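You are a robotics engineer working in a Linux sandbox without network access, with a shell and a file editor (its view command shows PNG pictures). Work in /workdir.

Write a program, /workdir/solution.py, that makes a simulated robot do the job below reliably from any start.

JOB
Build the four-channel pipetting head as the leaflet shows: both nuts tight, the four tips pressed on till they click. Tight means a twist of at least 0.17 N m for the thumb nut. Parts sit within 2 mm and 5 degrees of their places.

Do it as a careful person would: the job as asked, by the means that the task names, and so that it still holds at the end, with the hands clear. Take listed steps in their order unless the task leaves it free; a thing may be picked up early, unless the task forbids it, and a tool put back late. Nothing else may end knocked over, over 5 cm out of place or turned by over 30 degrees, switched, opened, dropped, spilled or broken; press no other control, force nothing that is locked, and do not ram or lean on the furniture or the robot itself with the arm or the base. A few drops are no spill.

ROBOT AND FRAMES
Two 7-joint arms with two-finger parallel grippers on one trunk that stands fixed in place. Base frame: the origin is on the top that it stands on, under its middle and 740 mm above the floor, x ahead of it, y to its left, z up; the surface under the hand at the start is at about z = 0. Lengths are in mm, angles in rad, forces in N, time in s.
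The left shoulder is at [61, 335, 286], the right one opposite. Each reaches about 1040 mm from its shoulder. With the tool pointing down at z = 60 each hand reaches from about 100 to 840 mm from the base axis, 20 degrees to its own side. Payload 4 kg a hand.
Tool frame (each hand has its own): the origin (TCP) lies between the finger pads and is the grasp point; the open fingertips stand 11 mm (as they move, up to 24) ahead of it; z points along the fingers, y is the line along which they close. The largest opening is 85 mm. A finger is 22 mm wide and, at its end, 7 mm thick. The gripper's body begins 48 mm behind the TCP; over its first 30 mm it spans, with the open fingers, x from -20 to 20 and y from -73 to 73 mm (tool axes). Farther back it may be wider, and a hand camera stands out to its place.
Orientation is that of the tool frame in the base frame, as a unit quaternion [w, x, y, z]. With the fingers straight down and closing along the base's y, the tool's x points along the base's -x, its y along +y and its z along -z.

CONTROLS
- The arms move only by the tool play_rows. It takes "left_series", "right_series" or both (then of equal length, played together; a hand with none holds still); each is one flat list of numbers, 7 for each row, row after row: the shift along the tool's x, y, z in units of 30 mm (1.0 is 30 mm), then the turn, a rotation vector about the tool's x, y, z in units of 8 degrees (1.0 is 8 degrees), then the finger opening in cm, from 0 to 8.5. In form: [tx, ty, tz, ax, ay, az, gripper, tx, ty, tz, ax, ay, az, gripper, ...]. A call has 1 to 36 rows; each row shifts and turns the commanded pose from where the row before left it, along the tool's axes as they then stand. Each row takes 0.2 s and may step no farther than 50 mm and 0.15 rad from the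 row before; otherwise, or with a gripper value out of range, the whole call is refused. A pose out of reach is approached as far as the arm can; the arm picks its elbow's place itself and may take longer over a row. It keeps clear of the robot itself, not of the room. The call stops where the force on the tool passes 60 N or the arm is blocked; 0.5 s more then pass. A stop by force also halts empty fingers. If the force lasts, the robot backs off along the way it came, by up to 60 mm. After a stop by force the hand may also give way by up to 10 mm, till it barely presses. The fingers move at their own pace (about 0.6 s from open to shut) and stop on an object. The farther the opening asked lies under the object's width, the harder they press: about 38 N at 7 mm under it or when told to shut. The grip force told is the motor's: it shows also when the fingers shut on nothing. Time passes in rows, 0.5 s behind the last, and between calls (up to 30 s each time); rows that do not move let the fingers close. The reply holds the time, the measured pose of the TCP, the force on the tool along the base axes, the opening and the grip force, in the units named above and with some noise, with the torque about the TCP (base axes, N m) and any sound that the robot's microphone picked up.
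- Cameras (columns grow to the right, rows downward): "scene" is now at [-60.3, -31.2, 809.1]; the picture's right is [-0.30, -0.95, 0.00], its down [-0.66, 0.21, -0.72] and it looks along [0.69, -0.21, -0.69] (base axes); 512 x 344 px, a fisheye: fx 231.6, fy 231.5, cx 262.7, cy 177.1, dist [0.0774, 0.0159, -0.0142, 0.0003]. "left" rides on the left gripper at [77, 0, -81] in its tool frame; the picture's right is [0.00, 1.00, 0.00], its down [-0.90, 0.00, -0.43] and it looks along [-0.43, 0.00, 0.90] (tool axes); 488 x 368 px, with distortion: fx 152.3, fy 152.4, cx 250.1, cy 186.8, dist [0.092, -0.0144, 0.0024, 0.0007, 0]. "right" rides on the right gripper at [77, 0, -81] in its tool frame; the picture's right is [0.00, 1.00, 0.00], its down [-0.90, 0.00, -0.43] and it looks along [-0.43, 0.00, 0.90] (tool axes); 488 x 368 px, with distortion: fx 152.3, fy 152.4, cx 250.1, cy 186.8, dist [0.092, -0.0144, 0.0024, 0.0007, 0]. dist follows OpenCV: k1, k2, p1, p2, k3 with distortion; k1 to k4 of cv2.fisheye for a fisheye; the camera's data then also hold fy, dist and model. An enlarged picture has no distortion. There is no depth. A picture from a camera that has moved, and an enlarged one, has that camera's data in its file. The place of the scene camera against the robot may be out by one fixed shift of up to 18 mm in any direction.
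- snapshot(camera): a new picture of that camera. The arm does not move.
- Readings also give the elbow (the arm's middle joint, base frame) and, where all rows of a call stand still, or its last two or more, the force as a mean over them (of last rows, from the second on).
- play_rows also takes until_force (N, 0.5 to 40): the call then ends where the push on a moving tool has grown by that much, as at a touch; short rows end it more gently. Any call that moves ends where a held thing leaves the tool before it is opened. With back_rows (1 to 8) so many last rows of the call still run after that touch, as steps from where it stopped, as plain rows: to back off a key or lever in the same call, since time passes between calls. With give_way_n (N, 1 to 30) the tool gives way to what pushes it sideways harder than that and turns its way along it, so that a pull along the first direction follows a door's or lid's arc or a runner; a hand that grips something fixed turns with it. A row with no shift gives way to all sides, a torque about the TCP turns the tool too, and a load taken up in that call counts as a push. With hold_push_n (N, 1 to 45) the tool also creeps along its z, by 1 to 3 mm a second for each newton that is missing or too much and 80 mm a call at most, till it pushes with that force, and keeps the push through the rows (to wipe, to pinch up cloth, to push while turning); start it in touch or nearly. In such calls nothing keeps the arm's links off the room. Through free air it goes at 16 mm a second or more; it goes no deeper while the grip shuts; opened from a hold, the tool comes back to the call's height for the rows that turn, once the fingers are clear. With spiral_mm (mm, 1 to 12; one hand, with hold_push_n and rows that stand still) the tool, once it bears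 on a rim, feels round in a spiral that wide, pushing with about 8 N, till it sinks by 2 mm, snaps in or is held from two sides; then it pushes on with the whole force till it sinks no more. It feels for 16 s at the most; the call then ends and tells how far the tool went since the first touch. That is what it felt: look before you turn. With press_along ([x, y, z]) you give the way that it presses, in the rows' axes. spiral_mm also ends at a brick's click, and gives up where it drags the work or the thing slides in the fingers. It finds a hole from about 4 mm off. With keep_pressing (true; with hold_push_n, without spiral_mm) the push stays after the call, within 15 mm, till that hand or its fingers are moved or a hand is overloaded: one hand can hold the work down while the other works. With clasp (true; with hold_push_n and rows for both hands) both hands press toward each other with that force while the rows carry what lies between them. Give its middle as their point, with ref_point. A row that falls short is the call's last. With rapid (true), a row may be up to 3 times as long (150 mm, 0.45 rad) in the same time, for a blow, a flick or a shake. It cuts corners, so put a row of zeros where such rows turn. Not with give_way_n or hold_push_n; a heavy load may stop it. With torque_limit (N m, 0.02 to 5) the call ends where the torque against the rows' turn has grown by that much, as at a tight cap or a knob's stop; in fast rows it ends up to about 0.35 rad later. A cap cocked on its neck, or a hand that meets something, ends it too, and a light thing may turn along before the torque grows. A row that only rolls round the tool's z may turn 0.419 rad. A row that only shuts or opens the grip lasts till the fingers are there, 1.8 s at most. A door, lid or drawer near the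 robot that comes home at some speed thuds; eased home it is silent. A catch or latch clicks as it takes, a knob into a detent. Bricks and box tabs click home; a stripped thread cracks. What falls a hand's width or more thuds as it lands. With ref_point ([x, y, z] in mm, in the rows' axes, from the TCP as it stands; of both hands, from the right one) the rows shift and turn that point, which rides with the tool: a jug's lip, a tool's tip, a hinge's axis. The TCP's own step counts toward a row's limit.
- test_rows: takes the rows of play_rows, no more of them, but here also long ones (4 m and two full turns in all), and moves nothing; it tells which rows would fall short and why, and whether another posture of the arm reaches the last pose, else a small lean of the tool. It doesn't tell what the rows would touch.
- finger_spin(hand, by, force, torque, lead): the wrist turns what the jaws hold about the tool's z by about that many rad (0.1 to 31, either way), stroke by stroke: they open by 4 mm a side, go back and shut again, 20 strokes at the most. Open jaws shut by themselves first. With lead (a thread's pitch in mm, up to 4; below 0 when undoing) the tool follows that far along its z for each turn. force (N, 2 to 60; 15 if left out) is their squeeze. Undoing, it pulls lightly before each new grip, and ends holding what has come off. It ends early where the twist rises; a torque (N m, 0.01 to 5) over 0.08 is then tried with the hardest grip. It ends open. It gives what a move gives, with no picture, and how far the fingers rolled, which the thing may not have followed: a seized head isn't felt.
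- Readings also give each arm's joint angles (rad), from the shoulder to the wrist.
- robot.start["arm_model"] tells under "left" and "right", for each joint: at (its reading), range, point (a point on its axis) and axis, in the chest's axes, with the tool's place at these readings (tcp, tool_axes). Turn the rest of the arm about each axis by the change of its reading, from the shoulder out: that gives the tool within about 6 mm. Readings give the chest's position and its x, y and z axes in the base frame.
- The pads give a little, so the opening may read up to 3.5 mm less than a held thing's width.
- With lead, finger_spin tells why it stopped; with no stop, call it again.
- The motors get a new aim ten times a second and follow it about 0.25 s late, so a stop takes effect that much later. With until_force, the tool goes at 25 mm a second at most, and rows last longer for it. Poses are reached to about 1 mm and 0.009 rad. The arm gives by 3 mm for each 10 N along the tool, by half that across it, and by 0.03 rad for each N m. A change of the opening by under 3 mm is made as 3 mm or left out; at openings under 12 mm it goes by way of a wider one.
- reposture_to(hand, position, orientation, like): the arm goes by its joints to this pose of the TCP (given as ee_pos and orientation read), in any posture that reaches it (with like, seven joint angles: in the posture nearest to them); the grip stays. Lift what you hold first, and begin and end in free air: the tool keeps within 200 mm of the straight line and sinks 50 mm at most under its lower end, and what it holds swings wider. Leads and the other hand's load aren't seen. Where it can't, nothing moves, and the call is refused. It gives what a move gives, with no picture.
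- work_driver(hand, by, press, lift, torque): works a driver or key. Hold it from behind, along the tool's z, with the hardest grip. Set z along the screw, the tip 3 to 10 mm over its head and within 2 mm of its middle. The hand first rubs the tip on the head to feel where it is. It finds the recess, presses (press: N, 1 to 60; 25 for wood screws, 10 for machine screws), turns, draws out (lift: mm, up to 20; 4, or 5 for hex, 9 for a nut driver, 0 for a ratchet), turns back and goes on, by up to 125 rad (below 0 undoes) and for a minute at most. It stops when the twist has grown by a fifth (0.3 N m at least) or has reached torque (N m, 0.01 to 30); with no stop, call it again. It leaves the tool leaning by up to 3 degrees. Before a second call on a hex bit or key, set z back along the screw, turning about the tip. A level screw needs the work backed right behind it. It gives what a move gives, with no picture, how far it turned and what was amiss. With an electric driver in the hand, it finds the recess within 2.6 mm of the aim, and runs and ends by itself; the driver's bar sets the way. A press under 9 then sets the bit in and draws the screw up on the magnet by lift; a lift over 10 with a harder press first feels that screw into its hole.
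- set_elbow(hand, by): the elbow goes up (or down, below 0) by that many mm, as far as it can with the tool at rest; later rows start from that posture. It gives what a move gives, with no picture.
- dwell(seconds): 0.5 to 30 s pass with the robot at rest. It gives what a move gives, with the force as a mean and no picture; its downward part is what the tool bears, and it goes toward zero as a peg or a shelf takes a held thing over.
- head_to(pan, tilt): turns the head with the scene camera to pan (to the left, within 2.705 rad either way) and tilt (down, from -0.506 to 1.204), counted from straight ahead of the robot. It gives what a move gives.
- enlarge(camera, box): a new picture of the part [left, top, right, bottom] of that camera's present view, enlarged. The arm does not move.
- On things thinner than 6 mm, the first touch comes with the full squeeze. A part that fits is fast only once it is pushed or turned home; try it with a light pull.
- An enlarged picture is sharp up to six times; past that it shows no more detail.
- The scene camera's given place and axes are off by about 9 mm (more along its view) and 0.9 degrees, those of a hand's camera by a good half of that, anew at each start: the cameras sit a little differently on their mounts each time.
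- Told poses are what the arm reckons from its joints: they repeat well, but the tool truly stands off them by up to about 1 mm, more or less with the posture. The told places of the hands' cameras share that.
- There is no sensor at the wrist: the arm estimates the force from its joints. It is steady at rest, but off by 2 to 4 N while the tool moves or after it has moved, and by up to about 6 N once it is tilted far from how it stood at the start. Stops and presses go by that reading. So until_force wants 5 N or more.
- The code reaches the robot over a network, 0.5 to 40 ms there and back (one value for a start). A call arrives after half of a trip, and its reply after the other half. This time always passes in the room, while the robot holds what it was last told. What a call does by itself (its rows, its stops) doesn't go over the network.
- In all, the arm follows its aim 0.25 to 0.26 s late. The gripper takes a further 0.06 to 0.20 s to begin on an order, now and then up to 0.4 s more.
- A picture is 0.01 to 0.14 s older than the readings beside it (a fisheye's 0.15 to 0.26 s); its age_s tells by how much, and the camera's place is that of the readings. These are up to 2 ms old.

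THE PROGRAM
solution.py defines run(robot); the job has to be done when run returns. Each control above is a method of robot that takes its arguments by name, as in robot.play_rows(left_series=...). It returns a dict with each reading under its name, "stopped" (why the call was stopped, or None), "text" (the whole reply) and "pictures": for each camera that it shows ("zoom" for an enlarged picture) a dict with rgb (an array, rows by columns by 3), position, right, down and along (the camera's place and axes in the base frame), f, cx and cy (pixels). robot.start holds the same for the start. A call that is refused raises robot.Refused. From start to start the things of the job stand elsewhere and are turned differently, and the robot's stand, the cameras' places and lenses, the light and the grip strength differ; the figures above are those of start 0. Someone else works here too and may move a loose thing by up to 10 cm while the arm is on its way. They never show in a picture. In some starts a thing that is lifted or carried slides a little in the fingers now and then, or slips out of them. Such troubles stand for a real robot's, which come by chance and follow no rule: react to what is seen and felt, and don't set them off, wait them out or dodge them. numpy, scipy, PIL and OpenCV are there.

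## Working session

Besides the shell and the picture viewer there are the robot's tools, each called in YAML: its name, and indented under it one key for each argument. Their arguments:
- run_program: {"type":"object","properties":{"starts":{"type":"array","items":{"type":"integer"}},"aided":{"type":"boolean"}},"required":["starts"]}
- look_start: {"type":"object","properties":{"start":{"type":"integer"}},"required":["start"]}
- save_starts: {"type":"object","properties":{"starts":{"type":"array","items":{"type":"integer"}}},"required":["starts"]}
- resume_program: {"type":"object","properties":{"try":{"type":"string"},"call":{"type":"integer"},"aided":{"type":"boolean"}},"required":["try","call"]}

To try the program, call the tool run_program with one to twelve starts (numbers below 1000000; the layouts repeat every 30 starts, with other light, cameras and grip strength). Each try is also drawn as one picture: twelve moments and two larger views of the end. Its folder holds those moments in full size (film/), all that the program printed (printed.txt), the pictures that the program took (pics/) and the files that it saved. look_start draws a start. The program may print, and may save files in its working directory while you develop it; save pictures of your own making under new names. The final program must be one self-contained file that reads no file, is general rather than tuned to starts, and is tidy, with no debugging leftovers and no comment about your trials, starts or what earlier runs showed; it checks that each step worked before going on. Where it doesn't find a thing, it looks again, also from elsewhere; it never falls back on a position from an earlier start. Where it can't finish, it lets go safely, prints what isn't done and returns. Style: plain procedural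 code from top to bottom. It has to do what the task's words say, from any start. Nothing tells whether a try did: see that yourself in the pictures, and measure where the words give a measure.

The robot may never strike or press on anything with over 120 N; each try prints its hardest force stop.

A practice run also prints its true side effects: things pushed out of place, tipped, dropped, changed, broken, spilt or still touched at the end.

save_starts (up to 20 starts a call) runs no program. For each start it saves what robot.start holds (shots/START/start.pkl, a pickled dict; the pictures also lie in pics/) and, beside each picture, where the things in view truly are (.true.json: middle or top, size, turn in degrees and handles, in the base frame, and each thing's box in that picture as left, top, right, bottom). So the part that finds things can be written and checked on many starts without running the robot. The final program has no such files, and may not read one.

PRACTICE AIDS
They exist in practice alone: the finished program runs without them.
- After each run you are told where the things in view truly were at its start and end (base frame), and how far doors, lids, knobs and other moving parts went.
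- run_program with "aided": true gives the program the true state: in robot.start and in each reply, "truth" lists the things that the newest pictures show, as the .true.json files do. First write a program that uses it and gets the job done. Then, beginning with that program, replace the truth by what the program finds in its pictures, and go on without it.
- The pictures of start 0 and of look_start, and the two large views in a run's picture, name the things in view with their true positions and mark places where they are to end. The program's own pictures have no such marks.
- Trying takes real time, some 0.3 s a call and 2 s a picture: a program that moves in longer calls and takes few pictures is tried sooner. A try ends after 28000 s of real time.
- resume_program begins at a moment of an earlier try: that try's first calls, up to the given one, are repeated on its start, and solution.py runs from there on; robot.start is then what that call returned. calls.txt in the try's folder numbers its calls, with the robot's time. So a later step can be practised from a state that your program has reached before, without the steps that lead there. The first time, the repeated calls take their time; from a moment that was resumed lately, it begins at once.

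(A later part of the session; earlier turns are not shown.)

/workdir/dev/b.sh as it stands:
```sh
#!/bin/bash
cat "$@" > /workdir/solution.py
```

```bash
cd /workdir && cat src/d_survey.py src/e_plan.py
```

```text
# ---------------------------------------------------------------- finding the things

def find_flat(job, view, kind, centre, reach, height=0.0, free=SLIDE_AND_TURN):
    """The best match of a flat thing, turned any way, as (score, pose)."""
    poses = [frame((centre[0], centre[1], height), (0, 0, yaw)) for yaw in np.arange(0, np.pi, 0.07)]
    rough = search(job, [view], kind, poses, reach, 20, pitch=7.0)
    near = [search(job, [view], kind, [pose @ spin(yaw) for yaw in (-0.03, 0, 0.03)], 9, pitch=1.5)[0] for _, pose in rough]
    return best_of(fit(job, [view], kind, pose, free) for _, pose in best_first(near)[:4])


def hide_known(job, view, things):
    for thing in things + [link for hand in HANDS if hand != view.camera for link in arm_links(job, hand)]:
        hide(job, view, thing)


def find_surroundings(job, view):
    """Notes the leaflet behind the head and the walls round the table."""
    base = things_of(job, "base")[0].pose
    hide_known(job, view, job.things)
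    poses = [base @ frame((0, 220, 4), (0, 0, yaw)) @ frame(turn=(np.pi / 3, 0, 0)) for yaw in np.arange(-0.3, 0.31, 0.03)]
    score, pose = best_of(fit(job, [view], "leaflet", pose, SLIDE_AND_TURN, (9, 6, 4, 2))
                          for _, pose in search(job, [view], "leaflet", poses, 220, 4, pitch=6.0))
    if score < 0.2:
        raise Trouble("the leaflet is not to be seen")
    hide(job, view, add_thing(job, "leaflet", pose))
    for turn in (0, np.pi / 2, -np.pi / 2):
        poses = [base @ spin(turn + yaw) @ frame((0, 560, 0)) for yaw in np.arange(-0.12, 0.121, 0.01)]
        pose = search(job, [view], "wall", poses, 200, axes=[poses[12][:3, 1]], pitch=4.0)[0][1]
        face = apply(pose, body_points("wall"))
        if sample(job, view, "wall", 3.0, face).sum() > 0.5 * sample(job, view, "open", 3.0, face).sum() + 1:
            hide(job, view, add_thing(job, "wall", pose))


def attitudes(kind, middle):
    """The ways in which a round part may rest, all with their middle at one point."""
    squat = height_of(kind) < 20
    turns = [(0, 0)] + [(np.pi, 0)] * (kind == "nut")
    turns += [(np.pi / 2, yaw) for yaw in np.arange(0, np.pi if kind == "ring" else 2 * np.pi, np.pi / (6 if squat else 14))]
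    turns += [(tilt, yaw) for tilt in (0.5, 1.0) * squat for yaw in np.arange(0, 2 * np.pi, np.pi / 4)]
    return [frame(middle, (0, 0, yaw)) @ frame(turn=(0, tilt, 0)) @ frame(-height_of(kind) / 2 * UP) for tilt, yaw in turns]


def support_under(job, point):
    """The height of the highest flat support at a point."""
    return max(top for thing in job.things if thing.kind in SUPPORTS for x, y, length, width, _, _, top in thing.solids
               if np.all(np.abs(apply(inverse(thing.pose), point)[:2] - [x, y]) < [length, width]))


def resting(job, view, kind, pose, floor=None):
    """The pose moved along the line of sight till the part rests on what is under it."""
    middle = middle_of(kind, pose)
    lowest = lowest_point(kind, pose)
    pixel = project(job, view, middle)
    if floor is None:
        floor = support_under(job, point_seen(job, view, pixel, middle[2] - lowest + 4))
    return shifted(pose, point_seen(job, view, pixel, middle[2] - lowest + floor) - middle)


def corners_in(job, view):
    """The pixels at which edges of several directions meet: those of small things, rather than of long sides."""
    blur = 3.0 / pixel_size(job, view, point_seen(job, view, np.array(view.hidden.shape[::-1]) / 2, 0))
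    edges = picture_map(job, view, "edges", 1.0)
    mixed = cv2.GaussianBlur(size_of(edges), (0, 0), blur) - size_of(cv2.GaussianBlur(edges, (0, 0), blur))
    peaks = (mixed == cv2.dilate(mixed, np.ones((int(8 * blur),) * 2, np.uint8))) & (mixed > np.median(mixed) + 0.07)
    return np.argwhere(peaks)[np.argsort(-mixed[peaks])[:120], ::-1]


def round_candidates(job, view, kind, pixels):
    """Likely poses of a round part around the pixels, as (score, pose)."""
    found, reach = [], 8 + height_of(kind) / 2.5
    for pixel in pixels:
        middle = point_seen(job, view, pixel, 10)
        if sample(job, view, kind, 3.0, middle + 5 * np.array(list(product((-1, 0, 1), (-1, 0, 1), (0,))))).max() > 0.5:
            poses = [resting(job, view, kind, pose, 0) for pose in attitudes(kind, middle)]
            rough = search(job, [view], kind, poses[1:], reach, 2)
            fits = [fit(job, [view], kind, resting(job, view, kind, pose), SLIDE_AND_TURN if tilt_of(pose) > 0.1 else SLIDE)
                    for _, pose in rough + search(job, [view], kind, poses[:1], reach)]
            found.append(best_of((score - 0.04 * (tilt_of(pose) > 0.1), pose) for score, pose in fits))
    return found


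def missing(job):
    counts = {"rack": 2, **{kind: len(places) for kind, places in PLACES.items()}}
    return [kind for kind, count in counts.items() if len(things_of(job, kind)) < count]


def is_free(job, kind, pose):
    """Whether a thing could be there: over the table and not within something else."""
    over_table = np.all(np.abs(apply(inverse(things_of(job, "base")[0].pose), pose[:3, 3])[:2]) < TABLE_REACH)
    others = [thing for thing in job.things if thing.kind != "rack" or kind not in IN_RACK]
    return over_table and gaps(others, pose[None], part_balls(kind, np.eye(4)) * [1, 1, 1, 0]).min() > -2.5


def take_best(job, view, candidates, least):
    """Notes the best of the (score, kind, pose), as far as things are missing and nothing else explains them."""
    for score, kind, pose in best_first(candidates):
        if kind in missing(job) and min(score, scores(job, [view], kind, pose)[0]) > least and is_free(job, kind, pose):
            hide(job, view, add_thing(job, kind, pose, view.camera))


def find_missing(job, view):
    """Looks in a picture for all the things that are not accounted for."""
    hide_known(job, view, job.things)
    centre = point_seen(job, view, np.array(view.hidden.shape[::-1]) / 2, 0)
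    reach = 520 if view.camera == "scene" else 130
    for kind in [kind for kind in PLATE_HOLES if kind in missing(job)]:
        score, pose = find_flat(job, view, kind, centre, reach, ON_STAND)
        take_best(job, view, [(score, kind, pose)], 0.4)
    plates = things_of(job, "guide") + things_of(job, "clamp")
    if len(plates) == 2 and not things_of(job, "stand") and size_of(plates[0].pose[:3, 3] - plates[1].pose[:3, 3]) < 70:
        add_thing(job, "stand", shifted(plates[0].pose, (plates[1].pose - plates[0].pose)[:3, 3] / 2 - ON_STAND * UP), view.camera)
    base = things_of(job, "base")[0].pose
    for around in apply(base, [(-280, 0, 0), (280, 0, 0)]) if view.camera == "scene" else [centre]:
        if "rack" in missing(job):
            score, pose = find_flat(job, view, "rack", around, min(reach, 240))
            take_best(job, view, [(score, "rack", pose)], 0.42)
    stored = [(kind, rack.pose @ frame((x, y, foot))) for kind, foot in IN_RACK.items() if kind in missing(job)
              for rack in things_of(job, "rack") for x, y in RACK_PLACES]
    take_best(job, view, [(score, kind, pose) for kind, place in stored
                          for score, pose in search(job, [view], kind, [place], 2.5)], 0.3)
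    for kinds in (("ring", "nut", "tip"), ("cylinder", "piston")):
        pixels = corners_in(job, view)
        take_best(job, view, [(score, kind, pose) for kind in kinds if kind in missing(job)
                              for score, pose in round_candidates(job, view, kind, pixels)], 0.45)


# ---------------------------------------------------------------- choosing grips and places
# A hold is a part's pose in the tool frame. A goal is (cost, pose of the part).

def hold_at(kind, lean, pad, height):
    """The hold in which the part's axis, leaning between the pads, meets a point (x, z) of them at this height."""
    return frame((pad[0], 0, pad[1]), (0, lean, 0)) @ frame(turn=(np.pi, 0, 0)) @ frame(-height * UP)


def lean_of(hold):
    return np.arctan2(-hold[0, 2], -hold[2, 2])


@lru_cache(None)
def holds(kind):
    """The ways to hold a part, as (cost, hold), the plainest and firmest first."""
    width, low, high, heights = GRIP[kind]
    leans = sorted({sign * lean for sign in (-1, 1) for lean in (0, 0.25, 0.5, 0.8, 1.05, 1.3, 1.57, 2.1, 2.35)})
    found = []
    for lean, height, aside, depth in product(leans, heights, (0, -4, 4, -7, 7), (2, 3.2, 5, 8, 12)):
        hold = hold_at(kind, lean, (aside, fingertip(width) - depth), height)
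        line = apply(hold, np.outer(np.linspace(low, high, 60), UP))
        contact = (high - low) * np.mean((np.abs(line[:, 0]) < 11) & (line[:, 2] > -13) & (line[:, 2] < fingertip(width)))
        if contact > 4.5:
            found.append((1.6 * abs(lean) + 0.08 * abs(aside) + 3 * max(0, 1 - contact / min(high - low, 22)), hold))
    return sorted(found, key=lambda entry: entry[0])


def hardship(hand, poses, opening, things, moves=((0, 0),)):
    """The cost of each tool pose, together with the poses so many mm (back, up) from it; endless where one is barred."""
    costs = np.where(tilt_of(poses) > np.pi - 1.1, 0.0, np.inf)
    for back, up in moves:
        moved = shifted(poses, up * UP - back * poses[:, :3, 2])
        strains = strain(hand, moved)
        costs += np.where(strains < 0.97, 2 * strains ** 2 / len(moves), np.inf)
        left = np.isfinite(costs)
        if left.any():
            gap = gaps(things, moved[left], gripper_balls(opening))
            costs[left] += np.where(gap.min(axis=0) > 0.7, np.exp(-gap / 4).sum(axis=0) * (0.3 if back or up else 1), np.inf)
    return costs


def tool_poses(job, hand, kind, hold, goals, things):
    """The tool poses at which a part in this hold is at one of the goals, as (cost, pose), the easiest first."""
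    grips = np.array([spin(angle) @ inverse(hold) for angle in np.arange(0, 6.28, np.pi / (16 if kind in PROFILE else 1))])
    poses = np.concatenate([pose @ grips for _, pose in goals])
    costs = np.repeat([cost for cost, _ in goals], len(grips)) + hardship(
        hand, poses, GRIP[kind][0] + SPARE, things, ((0, 0), (20, 0), (HOVER, 0), (0, 20), (0, 50), (HOVER, 50)))
    poses, costs = poses[np.isfinite(costs)], costs[np.isfinite(costs)]
    if len(poses):
        sight = np.column_stack([np.linspace((9, 0, -2), (60, 0, -50 - HOVER), 9), np.full(9, 3)])
        costs += 0.6 * (gaps(things, poses, sight).min(axis=0) < 0)
        costs += 0.1 * size_of(poses[:, :3, 0] - job.aim[hand][:3, 0])
    return [(costs[index], poses[index]) for index in np.argsort(costs)]


def seat_of(base, kind, place):
    return base @ frame((place, 0, SEAT[kind]))


def free_spots(job, things):
    """A few places on the bare table that have room around them and are easy to reach."""
    base = things_of(job, "base")[0].pose
    spots = apply(base, [(x, y, 0) for x in range(-450, 451, 25) for y in range(-250, 251, 25)])
    room = room_at([thing for thing in things if thing.kind != "table"], spots + 12 * UP, 120.0)
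    spots, room = spots[room > 40], room[room > 40]
    costs = [min(strain(hand, tool_pose(hand, spot + 30 * UP, 0)) for hand in HANDS) for spot in spots]
    costs += size_of(spots - base[:3, 3]) / 300 + np.maximum(0, 200 - spots[:, 0]) / 100 - room / 70
    chosen = []
    while len(chosen) < 5 and np.isfinite(costs).any():
        chosen.append(spots[costs.argmin()])
        costs[size_of(spots - chosen[-1]) < 100] = np.inf
    return chosen


def standing_goals(kind, spots):
    """Poses in which a part stands on the table, or for a squat one just over it."""
    if kind == "ring":
        ways = [np.eye(4), frame(height_of(kind) * UP, (np.pi, 0, 0))]
    else:
        ways = [spin(yaw) for yaw in ((0,) if kind in PROFILE else (0, 1, 2))]
    return [(drop / 2, shifted(way, spot + drop * UP)) for spot in spots for way in ways
            for drop in ((0, 2.5, 5, 8) if height_of(kind) < 20 else (0,))]


def lying_goals(job, kind, spots, things):
    """Poses in which a part lies on the table so that a leaning hand can take it, to stand it up."""
    goals = []
    for spot, yaw in product(spots, np.arange(8) * np.pi / 4):
        pose = frame(spot + (SOLIDS[kind][0][4] + 1) * UP, (0, 0, yaw)) @ frame(turn=(0, np.pi / 2, 0))
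        pose = pose @ frame(-height_of(kind) / 2 * UP)
        hold = hold_at(kind, -0.8, (7, fingertip(GRIP[kind][0]) - 2), GRIP[kind][3][0])
        costs = [cost for hand in HANDS for cost, _ in tool_poses(job, hand, kind, hold, [(0, pose)], things)]
        goals += [(2 * min(costs), pose)] if costs else []
    return sorted(goals, key=lambda goal: goal[0])[:12]


def plans_for(job, thing, goals, most_lean):
    """Ways to take a thing up that let the hand put it at one of the goals, the cheapest first."""
    things, plans = [other for other in job.things if other is not thing], []
    for effort, hold in holds(thing.kind):
        if plans and effort + 1.2 > min(plan.cost for plan in plans):
            break
        for hand in HANDS if goals and abs(lean_of(hold)) < most_lean else ():
            grasps = tool_poses(job, hand, thing.kind, hold, [(0, thing.pose)], things)
            grasps = [(cost, pose) for cost, pose in grasps
                      if not any(np.abs((pose - barred)[:3] / [1, 1, 1, 60]).max() < 0.3 for barred in job.barred[hand])]
            for put_cost, _ in tool_poses(job, hand, thing.kind, hold, goals, things)[:1] if grasps else ():
                cost = effort + grasps[0][0] + 0.5 * put_cost - 0.4 * (thing.seen_by == hand)
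                plans.append(SimpleNamespace(cost=cost, hand=hand, grasp=grasps[0][1], goals=goals))
    return sorted(plans, key=lambda plan: plan.cost)


def best_plan(job, thing, seat):
    """Straight to its seat, if one is given and that can be done; else to stand it on a free spot, or to lay it there."""
    kind, things = thing.kind, [other for other in job.things if other is not thing]
    plans = plans_for(job, thing, [(0, seat)], MOST_LEAN) if seat is not None and tilt_of(thing.pose) < 0.1 else []
    direct = bool(plans)
    if not direct:
        spots = free_spots(job, things)
        plans = plans_for(job, thing, standing_goals(kind, spots), np.pi if kind == "ring" else 1.1)
        if not plans and kind in PROFILE and tilt_of(thing.pose) > 0.5:
            plans = plans_for(job, thing, lying_goals(job, kind, spots, things), np.pi)
    return SimpleNamespace(**vars(plans[0]), thing=thing, direct=direct) if plans else None


def go_to_easiest(job, choices, rest=3):
    """Takes a hand to the cheapest of the (cost, hand, pose) that it can get to, and tells which hand."""
    for cost, hand, pose in sorted(choices, key=lambda choice: choice[0])[:8]:
        if np.isfinite(cost) and can_follow(job, hand, [pose]):
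            travel(job, hand, pose, rest)
            return hand
    raise Trouble("no hand can get there")


def look_from_above(job, point, width, hands=HANDS):
    """A picture of a place from whichever hand has the easiest clear view of it."""
    ways = [-UP] + [(slant * np.cos(yaw), slant * np.sin(yaw), -1) for slant in (0.3, 0.7) for yaw in np.arange(8) * np.pi / 4]
    choices = []
    for hand in hands:
        eye = job.mount[hand][:3, 3]
        poses = np.array([tool_pose(hand, point, roll, way) @ frame(-eye - 300 * UP)
                          for way in ways for roll in (-1.4, -0.7, 0, 0.7, 1.4)])
        sight = np.column_stack([eye + np.outer(np.linspace(0, 200, 11), UP), np.linspace(5, 45, 11)])
        costs = hardship(hand, poses, job.opening[hand], job.things) + 2 * (np.pi - tilt_of(poses)) ** 2
        costs += 2 * (gaps(job.things, poses, sight).min(axis=0) < 0) + size_of(poses[:, :3, 3] - job.aim[hand][:3, 3]) / 700
        choices += [(cost, hand, pose) for cost, pose in zip(costs, poses)]
    return look_at(job, go_to_easiest(job, choices), point, width)
```

```bash
cd /workdir && cat src/f_handle.py
```

```text
# ---------------------------------------------------------------- handling the parts

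def span_of(kind):
    """The width of a picture that shows a part and a little around it."""
    return 250 if kind in PLATE_HOLES else 55 + height_of(kind)


def locate(job, views, thing):
    """The pose of a thing as two near pictures show it, as (score, pose)."""
    kind, near = thing.kind, views[-1]
    if kind in PLATE_HOLES:
        poses, reach = [thing.pose @ spin(yaw) for yaw in np.arange(-0.09, 0.1, 0.03)], 14
    else:
        poses, reach = [resting(job, near, kind, pose) for pose in attitudes(kind, middle_of(kind, thing.pose))], 12
    found = []
    for _, pose in search(job, [near], kind, [thing.pose], reach)[:1] + search(job, [near], kind, poses, reach, 4):
        pose = fit(job, [near], kind, pose, SLIDE_AND_TURN, (8, 4))[1]
        ray = unit(middle_of(kind, pose) - camera_pose(job, near)[:3, 3])
        pose = search(job, views[:1], kind, [pose], 14, axes=[ray])[0][1]
        found.append(fit(job, views, kind, pose, ANY_WAY, (8, 5, 3, 2, 2)))
    score, pose = best_of(found)
    pose = right_way_up(kind, pose)
    if tilt_of(pose) < 0.3:
        level = frame(middle_of(kind, pose) - height_of(kind) / 2 * UP, (0, 0, heading((thing.pose if kind in PROFILE else pose)[:2, 0])))
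        level = fit(job, views, kind, level, SLIDE_AND_RISE + twists(turns=[0.1 * UP] * (kind in PLATE_HOLES)))
        score, pose = level if level[0] > score - 0.04 else (score, pose)
    lowest, support = lowest_point(kind, pose), support_under(job, pose[:3, 3])
    stored = ON_STAND if kind in PLATE_HOLES else IN_RACK.get(kind, 0) * (support > 0)
    floor = min(support, stored, key=lambda height: abs(height - lowest))
    return score * (lowest > -4), resting(job, near, kind, pose, floor) if abs(floor - lowest) < 3.5 else pose


def examine(job, thing, hand, hover):
    """Looks at a thing from aside and from the hovering pose and notes where it is. Tells whether it was there."""
    middle, others = middle_of(thing.kind, thing.pose), [other for other in job.things if other is not thing]
    asides = np.array([hover @ frame(shift) for shift in product((-35, 0, 35), (-55, 0, 55), (-70, -35))])
    eyes = (asides @ job.mount[hand])[:, :3, 3]
    parallax = size_of(unit(eyes - middle) - unit((hover @ job.mount[hand])[:3, 3] - middle))
    costs = hardship(hand, asides, job.opening[hand], job.things) + 8 * np.abs(parallax - 0.36) - asides[:, 2, 3] / 100
    costs += [room_at(others, np.linspace(middle, eye, 25)[2:]).min() < 7 for eye in eyes]
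    go_to_easiest(job, [(cost, hand, pose) for cost, pose in zip(costs, asides)])
    views = [look_at(job, hand, middle, span_of(thing.kind) + 20)]
    travel(job, hand, hover)
    views.append(look_at(job, hand, middle, span_of(thing.kind)))
    score, pose = locate(job, views, thing)
    error = (middle_of(thing.kind, pose) - middle) * [1, 1, 0]
    as_expected = size_of(error) < 9 and abs(tilt_of(pose) - tilt_of(thing.pose)) < 0.2
    if score < (0.33 if as_expected else 0.5):
        return False
    if thing.seen_by == "scene" and as_expected:
        for other in others:
            if other.seen_by == "scene" and size_of(other.pose[:3, 3] - middle) < 130:
                other.pose = shifted(other.pose, error)
    thing.pose, thing.seen_by = pose, hand
    return True


def settled(kind, hold):
    """The hold once the pads have drawn the part into their middle plane."""
    height = np.clip(apply(inverse(hold), 12 * UP)[2], *GRIP[kind][1:3])
    return hold_at(kind, lean_of(hold), apply(hold, height * UP)[::2], height)


def is_gripping(job, hand, kind):
    return -4 < job.reading[hand + "_opening"] - GRIP[kind][0] < 2.5


def picture_of_held(job):
    """A picture of the held part, with the camera's place in the tool frame. The part slides up and down in it."""
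    held = job.held
    view = look_at(job, held.hand, middle_of(held.kind, measured(job, held.hand) @ held.hold), span_of(held.kind))
    view.told, view.stress = inverse(measured(job, held.hand)) @ view.told, 3.0
    return view


def slid_hold(job, views):
    """The hold that the pictures show, if it is clearly another than the one noted; else None."""
    kind, hold = job.held.kind, job.held.hold
    x, y, z = np.eye(3)
    noted = search(job, views, kind, [hold], 0.9, axes=[x, y])[0][0]
    poses = [frame(14 * z, lean * y) @ frame(-14 * z) @ hold for lean in np.arange(-0.6, 0.61, 0.05)]
    score, seen = best_of(fit(job, views, kind, pose, twists([x, 0.5 * y, 3 * z], [0.1 * y]))
                          for _, pose in search(job, views, kind, poses, 16, 6, axes=[z], pitch=0.7))
    return settled(kind, seen) if score > max(0.3, 1.25 * noted) else None


def check_hold(job):
    """Checks that the part is still in the fingers and follows it if it has slid, once a second picture against
    another background agrees. Tells whether it has slid."""
    held = job.held
    if not is_gripping(job, held.hand, held.kind):
        raise Trouble(f"the {NAME[held.kind]} has slipped out")
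    views, here = [picture_of_held(job)], job.aim[held.hand]
    if slid_hold(job, views) is None:
        return False
    go_to_easiest(job, [(0, held.hand, shifted(here @ frame((0, aside, 0)), 30 * UP)) for aside in (40, -40, 0)])
    hold = slid_hold(job, views + [picture_of_held(job)])
    travel(job, held.hand, here)
    if hold is not None:
        held.hold = hold
    return hold is not None


def withdraw(job, hand, kind):
    """Opens the fingers and draws them back."""
    set_fingers(job, hand, GRIP[kind][0] + SPARE)
    job.held = None
    move(job, hand, swing(hand, job.aim[hand], job.aim[hand] @ frame(-HOVER * UP), 14.0), 3)


def grasp(job, thing, hand, pose):
    """Grips a thing at this pose of the tool and lifts it."""
    kind = thing.kind
    travel(job, hand, pose @ frame(-HOVER * UP), 0)
    arrived = feel_toward(job, hand, pose, 9, 4.0) < 3
    if arrived:
        set_fingers(job, hand, GRIP[kind][0] - 7)
    lose(job, thing)
    if not arrived or not is_gripping(job, hand, kind):
        job.barred[hand].append(pose)
        withdraw(job, hand, kind)
        raise Trouble(f"the fingers did not get round the {NAME[kind]}")
    job.held = SimpleNamespace(kind=kind, hand=hand, hold=settled(kind, inverse(measured(job, hand)) @ thing.pose))
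    move(job, hand, swing(hand, job.aim[hand], shifted(job.aim[hand], 25 * UP), 8.0))


def pick_up(job, things, seat):
    """Takes up the handiest of the things and gives the plan that it was gripped for; None if none can be gripped."""
    looked = None
    for _ in range(14):
        plans = []
        for thing in sorted(things, key=lambda thing: (thing is not looked, tilt_of(thing.pose) > 0.1)):
            plans += filter(None, [best_plan(job, thing, seat)])
            if plans and (plans[-1].cost < 3.5 or thing is looked):
                break
        if not plans:
            return None
        plan = min(plans, key=lambda plan: plan.cost)
        thing, hand, hover = plan.thing, plan.hand, plan.grasp @ frame(-HOVER * UP)
        job.opening[hand] = GRIP[thing.kind][0] + SPARE
        if not can_follow(job, hand, [hover, plan.grasp]):
            job.barred[hand].append(plan.grasp)
        elif looked is thing and thing.seen_by == hand and size_of(hover[:3, 3] - job.aim[hand][:3, 3]) < 40:
            grasp(job, thing, hand, plan.grasp)
            return plan
        elif examine(job, thing, hand, hover):
            looked = thing
        else:
            lose(job, thing)
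            raise Trouble(f"the {NAME[thing.kind]} is not where it was")
    return None


def carry_over(job, goals, height):
    """Carries the held part to this height over the easiest of the goals, and gives the pose it is to have there."""
    held = job.held
    for _ in range(3):
        choices = tool_poses(job, held.hand, held.kind, held.hold, goals, job.things)[:24:3]
        pose = next((pose for _, pose in choices if can_follow(job, held.hand, [shifted(pose, height * UP), pose])), None)
        if pose is None:
            break
        goal = pose @ held.hold
        travel(job, held.hand, shifted(pose, height * UP))
        if not check_hold(job) or abs(lean_of(held.hold) - lean_of(inverse(pose) @ goal)) < 0.1:
            return goal
    raise Trouble(f"the {NAME[held.kind]} cannot be put there as it is held")


def set_down(job, goals):
    """Puts the held part down at one of the goals on the table."""
    held = job.held
    goal = carry_over(job, goals, 25)
    move(job, held.hand, steps(job.aim[held.hand], shifted(goal, 12 * UP) @ inverse(held.hold), 6.0))
    feel_toward(job, held.hand, shifted(goal, -0.7 * UP) @ inverse(held.hold), 8, 2.0)
    pose = measured(job, held.hand) @ held.hold
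    thing = add_thing(job, held.kind, shifted(pose, -lowest_point(held.kind, pose) * UP), held.hand)
    withdraw(job, held.hand, held.kind)
    if score_at(job, held.hand, held.kind, thing.pose, 5) < 0.3:
        lose(job, thing)


def foot_height(job):
    return (measured(job, job.held.hand) @ job.held.hold)[2, 3]


def slide_in(job, seat):
    """Lowers the held part into its place; where it is stopped, it tries a little to each side in turn."""
    held = job.held
    hand, kind = held.hand, held.kind
    clear, above = height_of("base") + 12 - SEAT[kind], MOUTH[kind] + 10 - SEAT[kind]
    step = 1.1 if kind == "piston" else 1.6
    offsets = [(0, 0), (0, 0)] + [(ring * step, turn * np.pi / 3 + ring / 2) for ring in (1, 2) for turn in range(6)]
    for count, (radius, angle) in enumerate(offsets):
        if count % 3 == 1 or count == 0:
            goal = carry_over(job, [(0, seat)], clear)
        pose = shifted(goal, radius * np.array([np.cos(angle), np.sin(angle), 0])) @ inverse(held.hold)
        move(job, hand, swing(hand, job.aim[hand], shifted(pose, above * UP), 20.0), 2)
        feel_toward(job, hand, shifted(pose, (FIRST_TOUCH.get(kind, 0) - 2.5) * UP), 9)
        if not is_gripping(job, hand, kind):
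            raise Trouble(f"the {NAME[kind]} has slipped out")
        if foot_height(job) < SEAT[kind] + FIRST_TOUCH.get(kind, 0) + 3.5:
            return
        move(job, hand, steps(job.aim[hand], shifted(job.aim[hand], (MOUTH[kind] + 10 - foot_height(job)) * UP), 6.0))
    raise Trouble(f"the {NAME[kind]} does not go in")


def press_till_click(job):
    hand = job.held.hand
    for force in (22, 32, 40):
        if "snap" not in job.reading["text"]:
            feel_toward(job, hand, shifted(job.aim[hand], -14 * UP), force, 1.5)
    if "snap" not in job.reading["text"] and not 0 < SEAT["tip"] + 1.2 - foot_height(job) < 3:
        raise Trouble("the tip does not click")


def score_at(job, hand, kind, pose, reach):
    """How well a hand's camera shows a part within reach of a pose."""
    view = look_at(job, hand, middle_of(kind, pose), span_of(kind))
    return fit(job, [view], kind, search(job, [view], kind, [pose], reach)[0][1], twists(0.5 * np.eye(3)))[0]


def mount(job, place):
    """Puts the held part in its place, lets go of it and checks that it stays."""
    hand, kind = job.held.hand, job.held.kind
    seat = seat_of(job.base[hand], kind, place)
    slide_in(job, seat)
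    if kind == "tip":
        press_till_click(job)
    thing = add_thing(job, kind, shifted(seat, FIRST_TOUCH["nut"] * UP * (kind == "nut")))
    withdraw(job, hand, kind)
    if score_at(job, hand, kind, thing.pose, 1.5) < 0.17:
        travel(job, hand, shifted(job.aim[hand], 50 * UP) @ spin(-np.copysign(1.2, roll_of(hand, job.aim[hand]))))
        if score_at(job, hand, kind, thing.pose, 1.5) < 0.17:
            lose(job, thing)
            raise Trouble(f"the {NAME[kind]} is not in its place")


def spin_nut(job, hand, angle, torque):
    """Turns the nut between the fingers by up to this angle. Tells whether the twist has risen to the torque."""
    job.reading = job.robot.finger_spin(hand=hand, by=angle, force=15, torque=torque, lead=THREAD_PITCH)
    job.aim[hand] = measured(job, hand)
    return "rose to the torque" in job.reading["text"]


def tighten(job, nut, place):
    """Runs a nut down its stud till the twist has risen, gives it a last hard turn and checks that it has come down."""
    for torque in (NUT_TORQUE, NUT_TORQUE, 0.18):
        starts = {hand: tool_pose(hand, apply(job.base[hand], (place, 0, nut.pose[2, 3] + 28)), 0) for hand in HANDS}
        job.opening = dict.fromkeys(HANDS, GRIP["nut"][0] + SPARE)
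        hand = go_to_easiest(job, [(strain(hand, pose) + size_of(pose[:3, 3] - job.aim[hand][:3, 3]) / 1500, hand,
                                    shifted(pose, 30 * UP)) for hand, pose in starts.items()], 0)
        feel_toward(job, hand, starts[hand], 9)
        tight = any(spin_nut(job, hand, 16, torque) for _ in range(4))
        if tight:
            spin_nut(job, hand, 1.5, LAST_TORQUE)
        withdraw(job, hand, "nut")
        seat = seat_of(job.base[hand], "nut", place)
        view = look_at(job, hand, middle_of("nut", seat), span_of("nut"))
        nut.pose = search(job, [view], "nut", [shifted(seat, 3 * UP)], 6, axes=[UP])[0][1]
        if tight and nut.pose[2, 3] < SEAT["nut"] + 2:
            return
    raise Trouble("the thumb nut does not come tight")
```

```bash
cd /workdir && cat src/g_run.py dev/z_log.py
```

```text
# ---------------------------------------------------------------- the job

def begin(robot):
    job = SimpleNamespace(robot=robot, reading=robot.start, things=[], held=None, lost_at=None, base={}, parking={}, ready={},
                          table_colour={}, opening=dict.fromkeys(HANDS, 30.0), lens=dict(robot.start["pictures"]),
                          barred={hand: [] for hand in HANDS},
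                          correction={camera: np.eye(4) for camera in (*HANDS, "scene")})
    job.aim = {hand: measured(job, hand) for hand in HANDS}
    job.mount = {hand: inverse(job.aim[hand]) @ told_pose(job.lens[hand]) for hand in HANDS}
    add_thing(job, "table", np.eye(4))
    add_thing(job, "robot", np.eye(4))
    return job


def fit_camera(job, views, base):
    """Fits the place of a hand's camera to its pictures of the head's foot, and gives (score, pose of the foot).
    Each picture is first matched by itself; the differences between them tell roughly where the camera sits."""
    hand = views[0].camera
    poses = [frame((*base[:2, 3], z), (0, 0, heading(base[:2, 0]) + yaw)) for yaw in (-0.03, 0, 0.03) for z in (-12, 0, 12)]
    seen = [best_of(fit(job, [view], "base", pose, SLIDE_AND_TURN + twists([15 * UP]), (8, 5, 3, 2))
                    for _, pose in search(job, [view], "base", poses, 56, 5))[1] for view in views[:3]]
    slopes = np.vstack([np.column_stack([np.eye(3)[:, :2], -camera_pose(job, view)[:3, :3]]) for view in views[:3]])
    x, y, *shift = np.linalg.lstsq(slopes, np.concatenate([pose[:3, 3] for pose in seen]), rcond=None)[0]
    job.correction[hand] = job.correction[hand] @ frame(shift)
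    pose = frame((x, y, 0), (0, 0, heading(sum(seen)[:2, 0])))
    return fit(job, views, "base", pose, SLIDE_AND_TURN, (9, 7, 5, 3, 2, 2), calibrate=True)


def calibrate(job, hand):
    """Takes pictures of the head's foot from three sides and two heights, to learn where it and the camera are."""
    base = things_of(job, "base")[0].pose
    for turn in (0, 0.3, -0.3):
        views = []
        for roll, height in ((-2.05, 260), (0, 260), (2.05, 260), (2.05, 135), (0, 135), (-2.05, 135)):
            travel(job, hand, tool_pose(hand, (*base[:2, 3], height), roll + turn))
            views.append(look_at(job, hand, base[:3, 3], 310 if height > 200 else 260))
        note_table_colour(job, views[:3])
        job.correction[hand] = np.eye(4)
        score, job.base[hand] = fit_camera(job, views, base)
        if score > 0.53:
            return
    raise Trouble(f"the {hand} camera does not show the head's foot")


def find_the_head(job):
    """Finds the head's foot and what stands round the table, and brings all three cameras to agree on it."""
    raise_the_arms(job)
    job.reading = job.robot.head_to(pan=0.0, tilt=1.1)
    job.lens["scene"] = job.robot.snapshot(camera="scene")["pictures"]["scene"]
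    view = overview(job)
    note_table_colour(job, [view])
    score, pose = find_flat(job, view, "base", (350, 0), 380, 0, SLIDE_AND_TURN + twists([15 * UP]))
    if score < 0.45:
        raise Trouble("the head's foot is not to be seen")
    job.correction["scene"] = inverse(view.told) @ shifted(view.told, -pose[2, 3] * UP)
    base = add_thing(job, "base", shifted(pose, -pose[2, 3] * UP) @ spin(np.pi * (pose[:3, 1] @ pose[:3, 3] < 0)))
    find_surroundings(job, view)
    for hand in HANDS:
        calibrate(job, hand)
    error = blend(*job.base.values(), 0.5) @ inverse(base.pose)
    job.correction["scene"] = inverse(view.told) @ error @ camera_pose(job, view)
    for thing in job.things[2:]:
        thing.pose = error @ thing.pose


def update(job, view):
    """Strikes off the loose things that a picture should show and does not, and looks in it for all that are missing."""
    hide_known(job, view, [thing for thing in job.things if not thing.seen_by])
    for thing in [thing for thing in job.things if thing.seen_by and thing.kind != "stand"]:
        shown = sample(job, view, "open", 1.0, apply(thing.pose, rim_of(thing.solids[0], 1.2))).mean() > 0.95
        if shown and search(job, [view], thing.kind, [thing.pose], 9)[0][0] < 0.25:
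            lose(job, thing)
    find_missing(job, view)


def survey(job):
    """Looks for what is missing: where it was last, then with the scene camera, then everywhere with the hands."""
    base = things_of(job, "base")[0].pose
    centre = base[:3, 3] if job.lost_at is None else job.lost_at * [1, 1, 0]
    if job.lost_at is not None:
        with suppress(Trouble):
            update(job, look_from_above(job, centre, 330))
    if missing(job):
        view = overview(job)
        update(job, view)
        points = list(apply(base, [(x, y, 0) for x in range(-440, 441, 220) for y in (-280, -90, 100, 290)]))
        around = 70 * np.array(list(product((-1, 0, 1), (-1, 0, 1), (0,))))
        points.sort(key=lambda point: size_of(point - centre) + 500 * sample(job, view, "open", 3.0, point + around).mean())
        for point in points:
            if missing(job):
                with suppress(Trouble):
                    update(job, look_from_above(job, point, 330))
    job.lost_at = None


def free_the_hands(job):
    """After trouble: puts down what a hand still holds, or notes where it was lost."""
    held = job.held
    if held:
        play(job, held.hand, [], 5)
        job.lost_at = measured(job, held.hand)[:3, 3]
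        if is_gripping(job, held.hand, held.kind):
            set_down(job, standing_goals(held.kind, free_spots(job, job.things)))
        else:
            job.held = None


def make_room(job, thing):
    """Sets aside the part that stands nearest to one that cannot be gripped."""
    others = [other for other in job.things if other.seen_by and other.kind in PLACES and other is not thing]
    middle = middle_of(thing.kind, thing.pose)
    for other in sorted(others, key=lambda other: size_of(other.pose[:3, 3] - middle))[:3]:
        plan = size_of(other.pose[:3, 3] - middle) < 120 and pick_up(job, [other], None)
        if plan:
            set_down(job, plan.goals)
            return
    raise Trouble(f"the {NAME[thing.kind]} cannot be gripped")


def fit_part(job, kind, place):
    """Sees a part into its place, trying again after whatever goes wrong."""
    seat = seat_of(things_of(job, "base")[0].pose, kind, place)
    job.barred = {hand: [] for hand in HANDS}
    for _ in range(12):
        try:
            free_the_hands(job)
            if missing(job) and (job.lost_at is not None or not loose(job, kind)):
                survey(job)
            if not loose(job, kind):
                break
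            plan = pick_up(job, loose(job, kind), seat)
            if plan is None and loose(job, kind)[0].seen_by == "scene":
                lose(job, loose(job, kind)[0])
            elif plan is None:
                make_room(job, loose(job, kind)[0])
            elif plan.direct:
                mount(job, place)
                return
            else:
                set_down(job, plan.goals)
        except (Trouble, job.robot.Refused) as trouble:
            print(f"Trying again: {trouble}.")
    raise Trouble(f"a {NAME[kind]} could not be {'fitted' if loose(job, kind) else 'found'}")


def clear_the_hands(job):
    """Puts down what is still held, if need be straight under the hand, and parks both arms."""
    errors = (Trouble, job.robot.Refused)
    with suppress(*errors):
        free_the_hands(job)
    if job.held:
        with suppress(*errors):
            feel_toward(job, job.held.hand, shifted(job.aim[job.held.hand], -foot_height(job) * UP), 9)
            withdraw(job, job.held.hand, job.held.kind)
    for hand in job.parking:
        with suppress(*errors):
            park(job, hand)


def run(robot):
    job = begin(robot)
    steps_left = [(kind, place) for kind, places in PLACES.items() for place in places]
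    try:
        find_the_head(job)
        survey(job)
        while steps_left:
            kind, place = steps_left[0]
            fit_part(job, kind, place)
            if kind == "nut":
                tighten(job, job.things[-1], place)
            steps_left.pop(0)
        print("The pipetting head is built.")
    except (Trouble, robot.Refused) as trouble:
        print(f"Stopped: {trouble}. Not done:", ", ".join(NAME[kind] for kind, _ in steps_left))
    clear_the_hands(job)


# ======== dev instrumentation
import os, time, pickle
os.makedirs('dbg', exist_ok=True)
np.set_printoptions(precision=2, suppress=True, linewidth=250)
_D = SimpleNamespace(n=0, truth=[], job=None, t0=time.time(), calls=0, fits=[], f=open('log.txt', 'w'))
_NM = {'piston': 'piston', 'ring': 'seal ring', 'cylinder': 'cylinder', 'guide': 'guide plate', 'clamp': 'clamp plate', 'tip': 'pipette tip', 'nut': 'thumb nut'}
def _log(*a):
    print('%6.1f c%d' % (_D.job.reading.get('clock', 0) if _D.job else 0, _D.calls), *a, file=_D.f, flush=True)
_print = print
def print(*a, **k):
    _print(*a, **k)
    if 'file' not in k: _log('PRINT', *a)
def _show(job, views, items, tag, scale=1.0):
    ims = []
    for view in views:
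        im = (255 * (view.rgb / 255.) ** .7).astype('u1')
        if tag.startswith('upd'): im[view.hidden > 0] //= np.array([1, 1, 2], 'u1')
        for kind, pose in items:
            if kind in ('table', 'robot', 'stand'): continue
            if apply(inverse(camera_pose(job, view)), pose[:3, 3])[2] < 30: continue
            for u, v in project(job, view, placed_outline(job, view, kind, pose, 6)[0]):
                if 0 <= u < im.shape[1] - 2 and 0 <= v < im.shape[0] - 2: im[int(v):int(v) + 2, int(u):int(u) + 2] = (255, 0, 255)
        ims.append(im)
    _D.n += 1
    name = 'dbg/%03d_%s.jpg' % (_D.n, tag)
    cv2.imwrite(name, np.hstack([cv2.resize(i, ims[0].shape[1::-1]) for i in ims])[..., ::-1], [1, 88])
    return name[4:]
def _true(kind, pose):
    m = middle_of(kind, pose)
    c = [(size_of(m - t['centre']), t) for t in _D.truth if t['name'] == _NM.get(kind)]
    if not c: return ''
    t = min(c, key=lambda e: e[0])[1]
    return f"TRUE d={m - t['centre']} tilt {t.get('tilt')}"
def _dump(job, tag, **k):
    if not DUMP: return
    for v in k.get('views', []): v.maps = {}; v.masked = {}
    light = [(v, v.light) for v in k.get('views', [])]
    for v, _ in light: v.light = None
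    pickle.dump(dict(job={a: b for a, b in vars(job).items() if a not in ('robot', 'lens', 'reading')}, reading={a: b for a, b in job.reading.items() if a not in ('pictures', 'truth')}, truth=_D.truth, **k), open('dbg/%03d_%s.pkl' % (_D.n + 1, tag), 'wb'))
    for v, l in light: v.light = l
DUMP = True
class _Robot:
    def __init__(s, r): s._r = r; s.start = r.start; s.Refused = r.Refused
    def __getattr__(s, name):
        def call(**k):
            _D.calls += 1
            try: out = getattr(s._r, name)(**k)
            except s.Refused as e:
                _log('REFUSED', name, str(e)[:200]); raise
            if out.get('truth'): _D.truth = out['truth']
            text = out.get('text', '')
            heard = [l for l in text.split('\n') if 'heard' in l]
            if heard or out.get('stopped') and 'as much as was asked' not in out['stopped']: _log('   ', name, 'stopped:', out.get('stopped'), *heard)
            if name == 'test_rows' and 'short' in text: _log('    test_rows', text[:260].replace('\n', ' '))
            if name in ('finger_spin', 'set_elbow', 'reposture_to'):
                h = k['hand']; _log('   ', name, h, out['clock'], np.array(out.get(h + '_joint angles')), out.get(h + '_ee_pos'), *[l for l in text.split('\n') if l.startswith(('fingers', 'strokes'))])
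            return out
        return call
def _wrap(name):
    def deco(f):
        old = globals()[name]
        globals()[name] = lambda *a, **k: f(old, *a, **k)
    return deco
@_wrap('begin')
def _(old, robot):
    _D.job = old(_Robot(robot)); return _D.job
@_wrap('fit')
def _(old, job, views, kind, pose, free, *a, **k):
    if k.get('calibrate'): _dump(job, 'calib', views=views, pose=pose)
    out = old(job, views, kind, pose, free, *a, **k); _D.last = (views, kind, out); _D.fits = _D.fits[-8:] + [out]
    if k.get('calibrate'):
        c = job.correction[views[0].camera]
        _log('calib', views[0].camera, '%.2f' % out[0], out[1][:3, 3], '%.4f' % heading(out[1][:2, 0]), c[:3, 3], turn_of(c) * 1000, _show(job, views, [(kind, out[1])], 'calib'))
    return out
@_wrap('update')
def _(old, job, view):
    before = list(job.things); _dump(job, 'upd', views=[view]); old(job, view)
    _log('update', view.camera, 'gone', [(t.kind, t.pose[:3, 3]) for t in before if not any(t is u for u in job.things)], 'missing', missing(job), _show(job, [view], [(t.kind, t.pose) for t in job.things], 'upd'))
    new = [t for t in job.things if not any(t is u for u in before)]
    if len(new) < 8:
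        for t in new: _log('    new', t.kind, t.pose[:3, 3], 'tilt %.2f' % tilt_of(t.pose), _true(t.kind, t.pose))
@_wrap('locate')
def _(old, job, views, thing):
    _dump(job, 'loc', views=views, thing=thing); s, p = old(job, views, thing)
    _log('locate', thing.kind, views[0].camera, '%.2f' % s, p[:3, 3], 'tilt %.2f' % tilt_of(p), 'moved', middle_of(thing.kind, p) - middle_of(thing.kind, thing.pose), _true(thing.kind, p), _show(job, views, [(thing.kind, p)], 'loc'))
    return s, p
@_wrap('slid_hold')
def _(old, job, views):
    k, hold, tool = job.held.kind, job.held.hold, measured(job, job.held.hand); _dump(job, 'held', views=views, hold=hold)
    _D.fits = []; r = old(job, views); s, h = best_of(_D.fits)
    _log('  held', len(views), '%.2f' % search(job, views, k, [hold], 0.9, axes=np.eye(3)[:2])[0][0], '%.2f' % s, 'd', h[:3, 3] - hold[:3, 3], 'dlean %.3f' % (lean_of(h) - lean_of(hold)), 'open', job.reading[job.held.hand + '_opening'], _true(k, tool @ hold), _show(job, views, [(k, h)], 'held'))
    return r
@_wrap('check_hold')
def _(old, job):
    b = job.held.hold; r = old(job)
    if r: _log('  SLID', job.held.hold[:3, 3] - b[:3, 3], '%.3f' % (lean_of(job.held.hold) - lean_of(b)))
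    return r
@_wrap('move')
def _(old, job, hand, path, rest=0):
    try: old(job, hand, path, rest)
    except Trouble:
        _log('  MOVEFAIL', hand, 'at', measured(job, hand)[:3, 3], 'goal', path[-1][:3, 3], turn_of(inverse(path[-1]) @ measured(job, hand)), np.array(job.reading[hand + '_joint angles']), [l for l in job.reading['text'].split('\n') if not l.startswith(('left_', 'right_', 'chest', 'head', 'clock'))]); raise
@_wrap('grasp')
def _(old, job, thing, hand, pose):
    h = inverse(pose) @ thing.pose
    _log('grasp', thing.kind, hand, 'hold', h[:3, 3], 'lean %.2f tilt %.2f roll %.2f strain %.2f' % (lean_of(h), np.pi - tilt_of(pose), roll_of(hand, pose), strain(hand, pose)))
    return old(job, thing, hand, pose)
@_wrap('feel_toward')
def _(old, job, hand, goal, force, *a):
    r = old(job, hand, goal, force, *a); m = measured(job, hand)
    _log('  feel', force, 'touch' if job.reading['stopped'] else '', 'off', m[:3, 3] - goal[:3, 3], 'F', job.reading[hand + '_ft_force'], 'foot %.1f' % foot_height(job) if job.held else '')
    return r
@_wrap('score_at')
def _(old, job, hand, kind, seat, reach):
    r = old(job, hand, kind, seat, reach); views, _, (s, p) = _D.last; _dump(job, 'seat', views=views, kind=kind, seat=seat)
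    _log('seat', kind, '%.2f' % s, p[:3, 3] - seat[:3, 3], _true(kind, seat), _show(job, views, [(kind, p)], 'seat'), 'real %.0f' % (time.time() - _D.t0))
    return r
@_wrap('tighten')
def _(old, job, nut, place):
    try: old(job, nut, place)
    finally: _log('tightened', nut.pose[:3, 3], _true('nut', nut.pose))
@_wrap('set_down')
def _(old, job, goals):
    old(job, goals); t = job.things[-1]; _log('set_down', t.kind, t.pose[:3, 3], '%.2f' % tilt_of(t.pose))
@_wrap('best_plan')
def _(old, job, thing, seat):
    t = time.time(); p = old(job, thing, seat)
    if p is None or not p.direct or time.time() - t > 3: _log('  plan', thing.kind, thing.pose[:3, 3], p and (p.hand, round(p.cost, 1), p.direct), '%.0fs' % (time.time() - t))
    return p
```

```bash
cd /workdir && dev/b.sh src/*.py dev/z_log.py && python3 -c "import ast;ast.parse(open('solution.py').read())" && python3 -m pyflakes solution.py 2>/dev/null | head; ls runs | tail -8; df -h . | tail -1
```

```text
017_start0
017_start47
017_start7
018_start0
018_start1
018_start47
018_start7
019_start7
/dev/vda        252G  2.6G   79G   4% /
```

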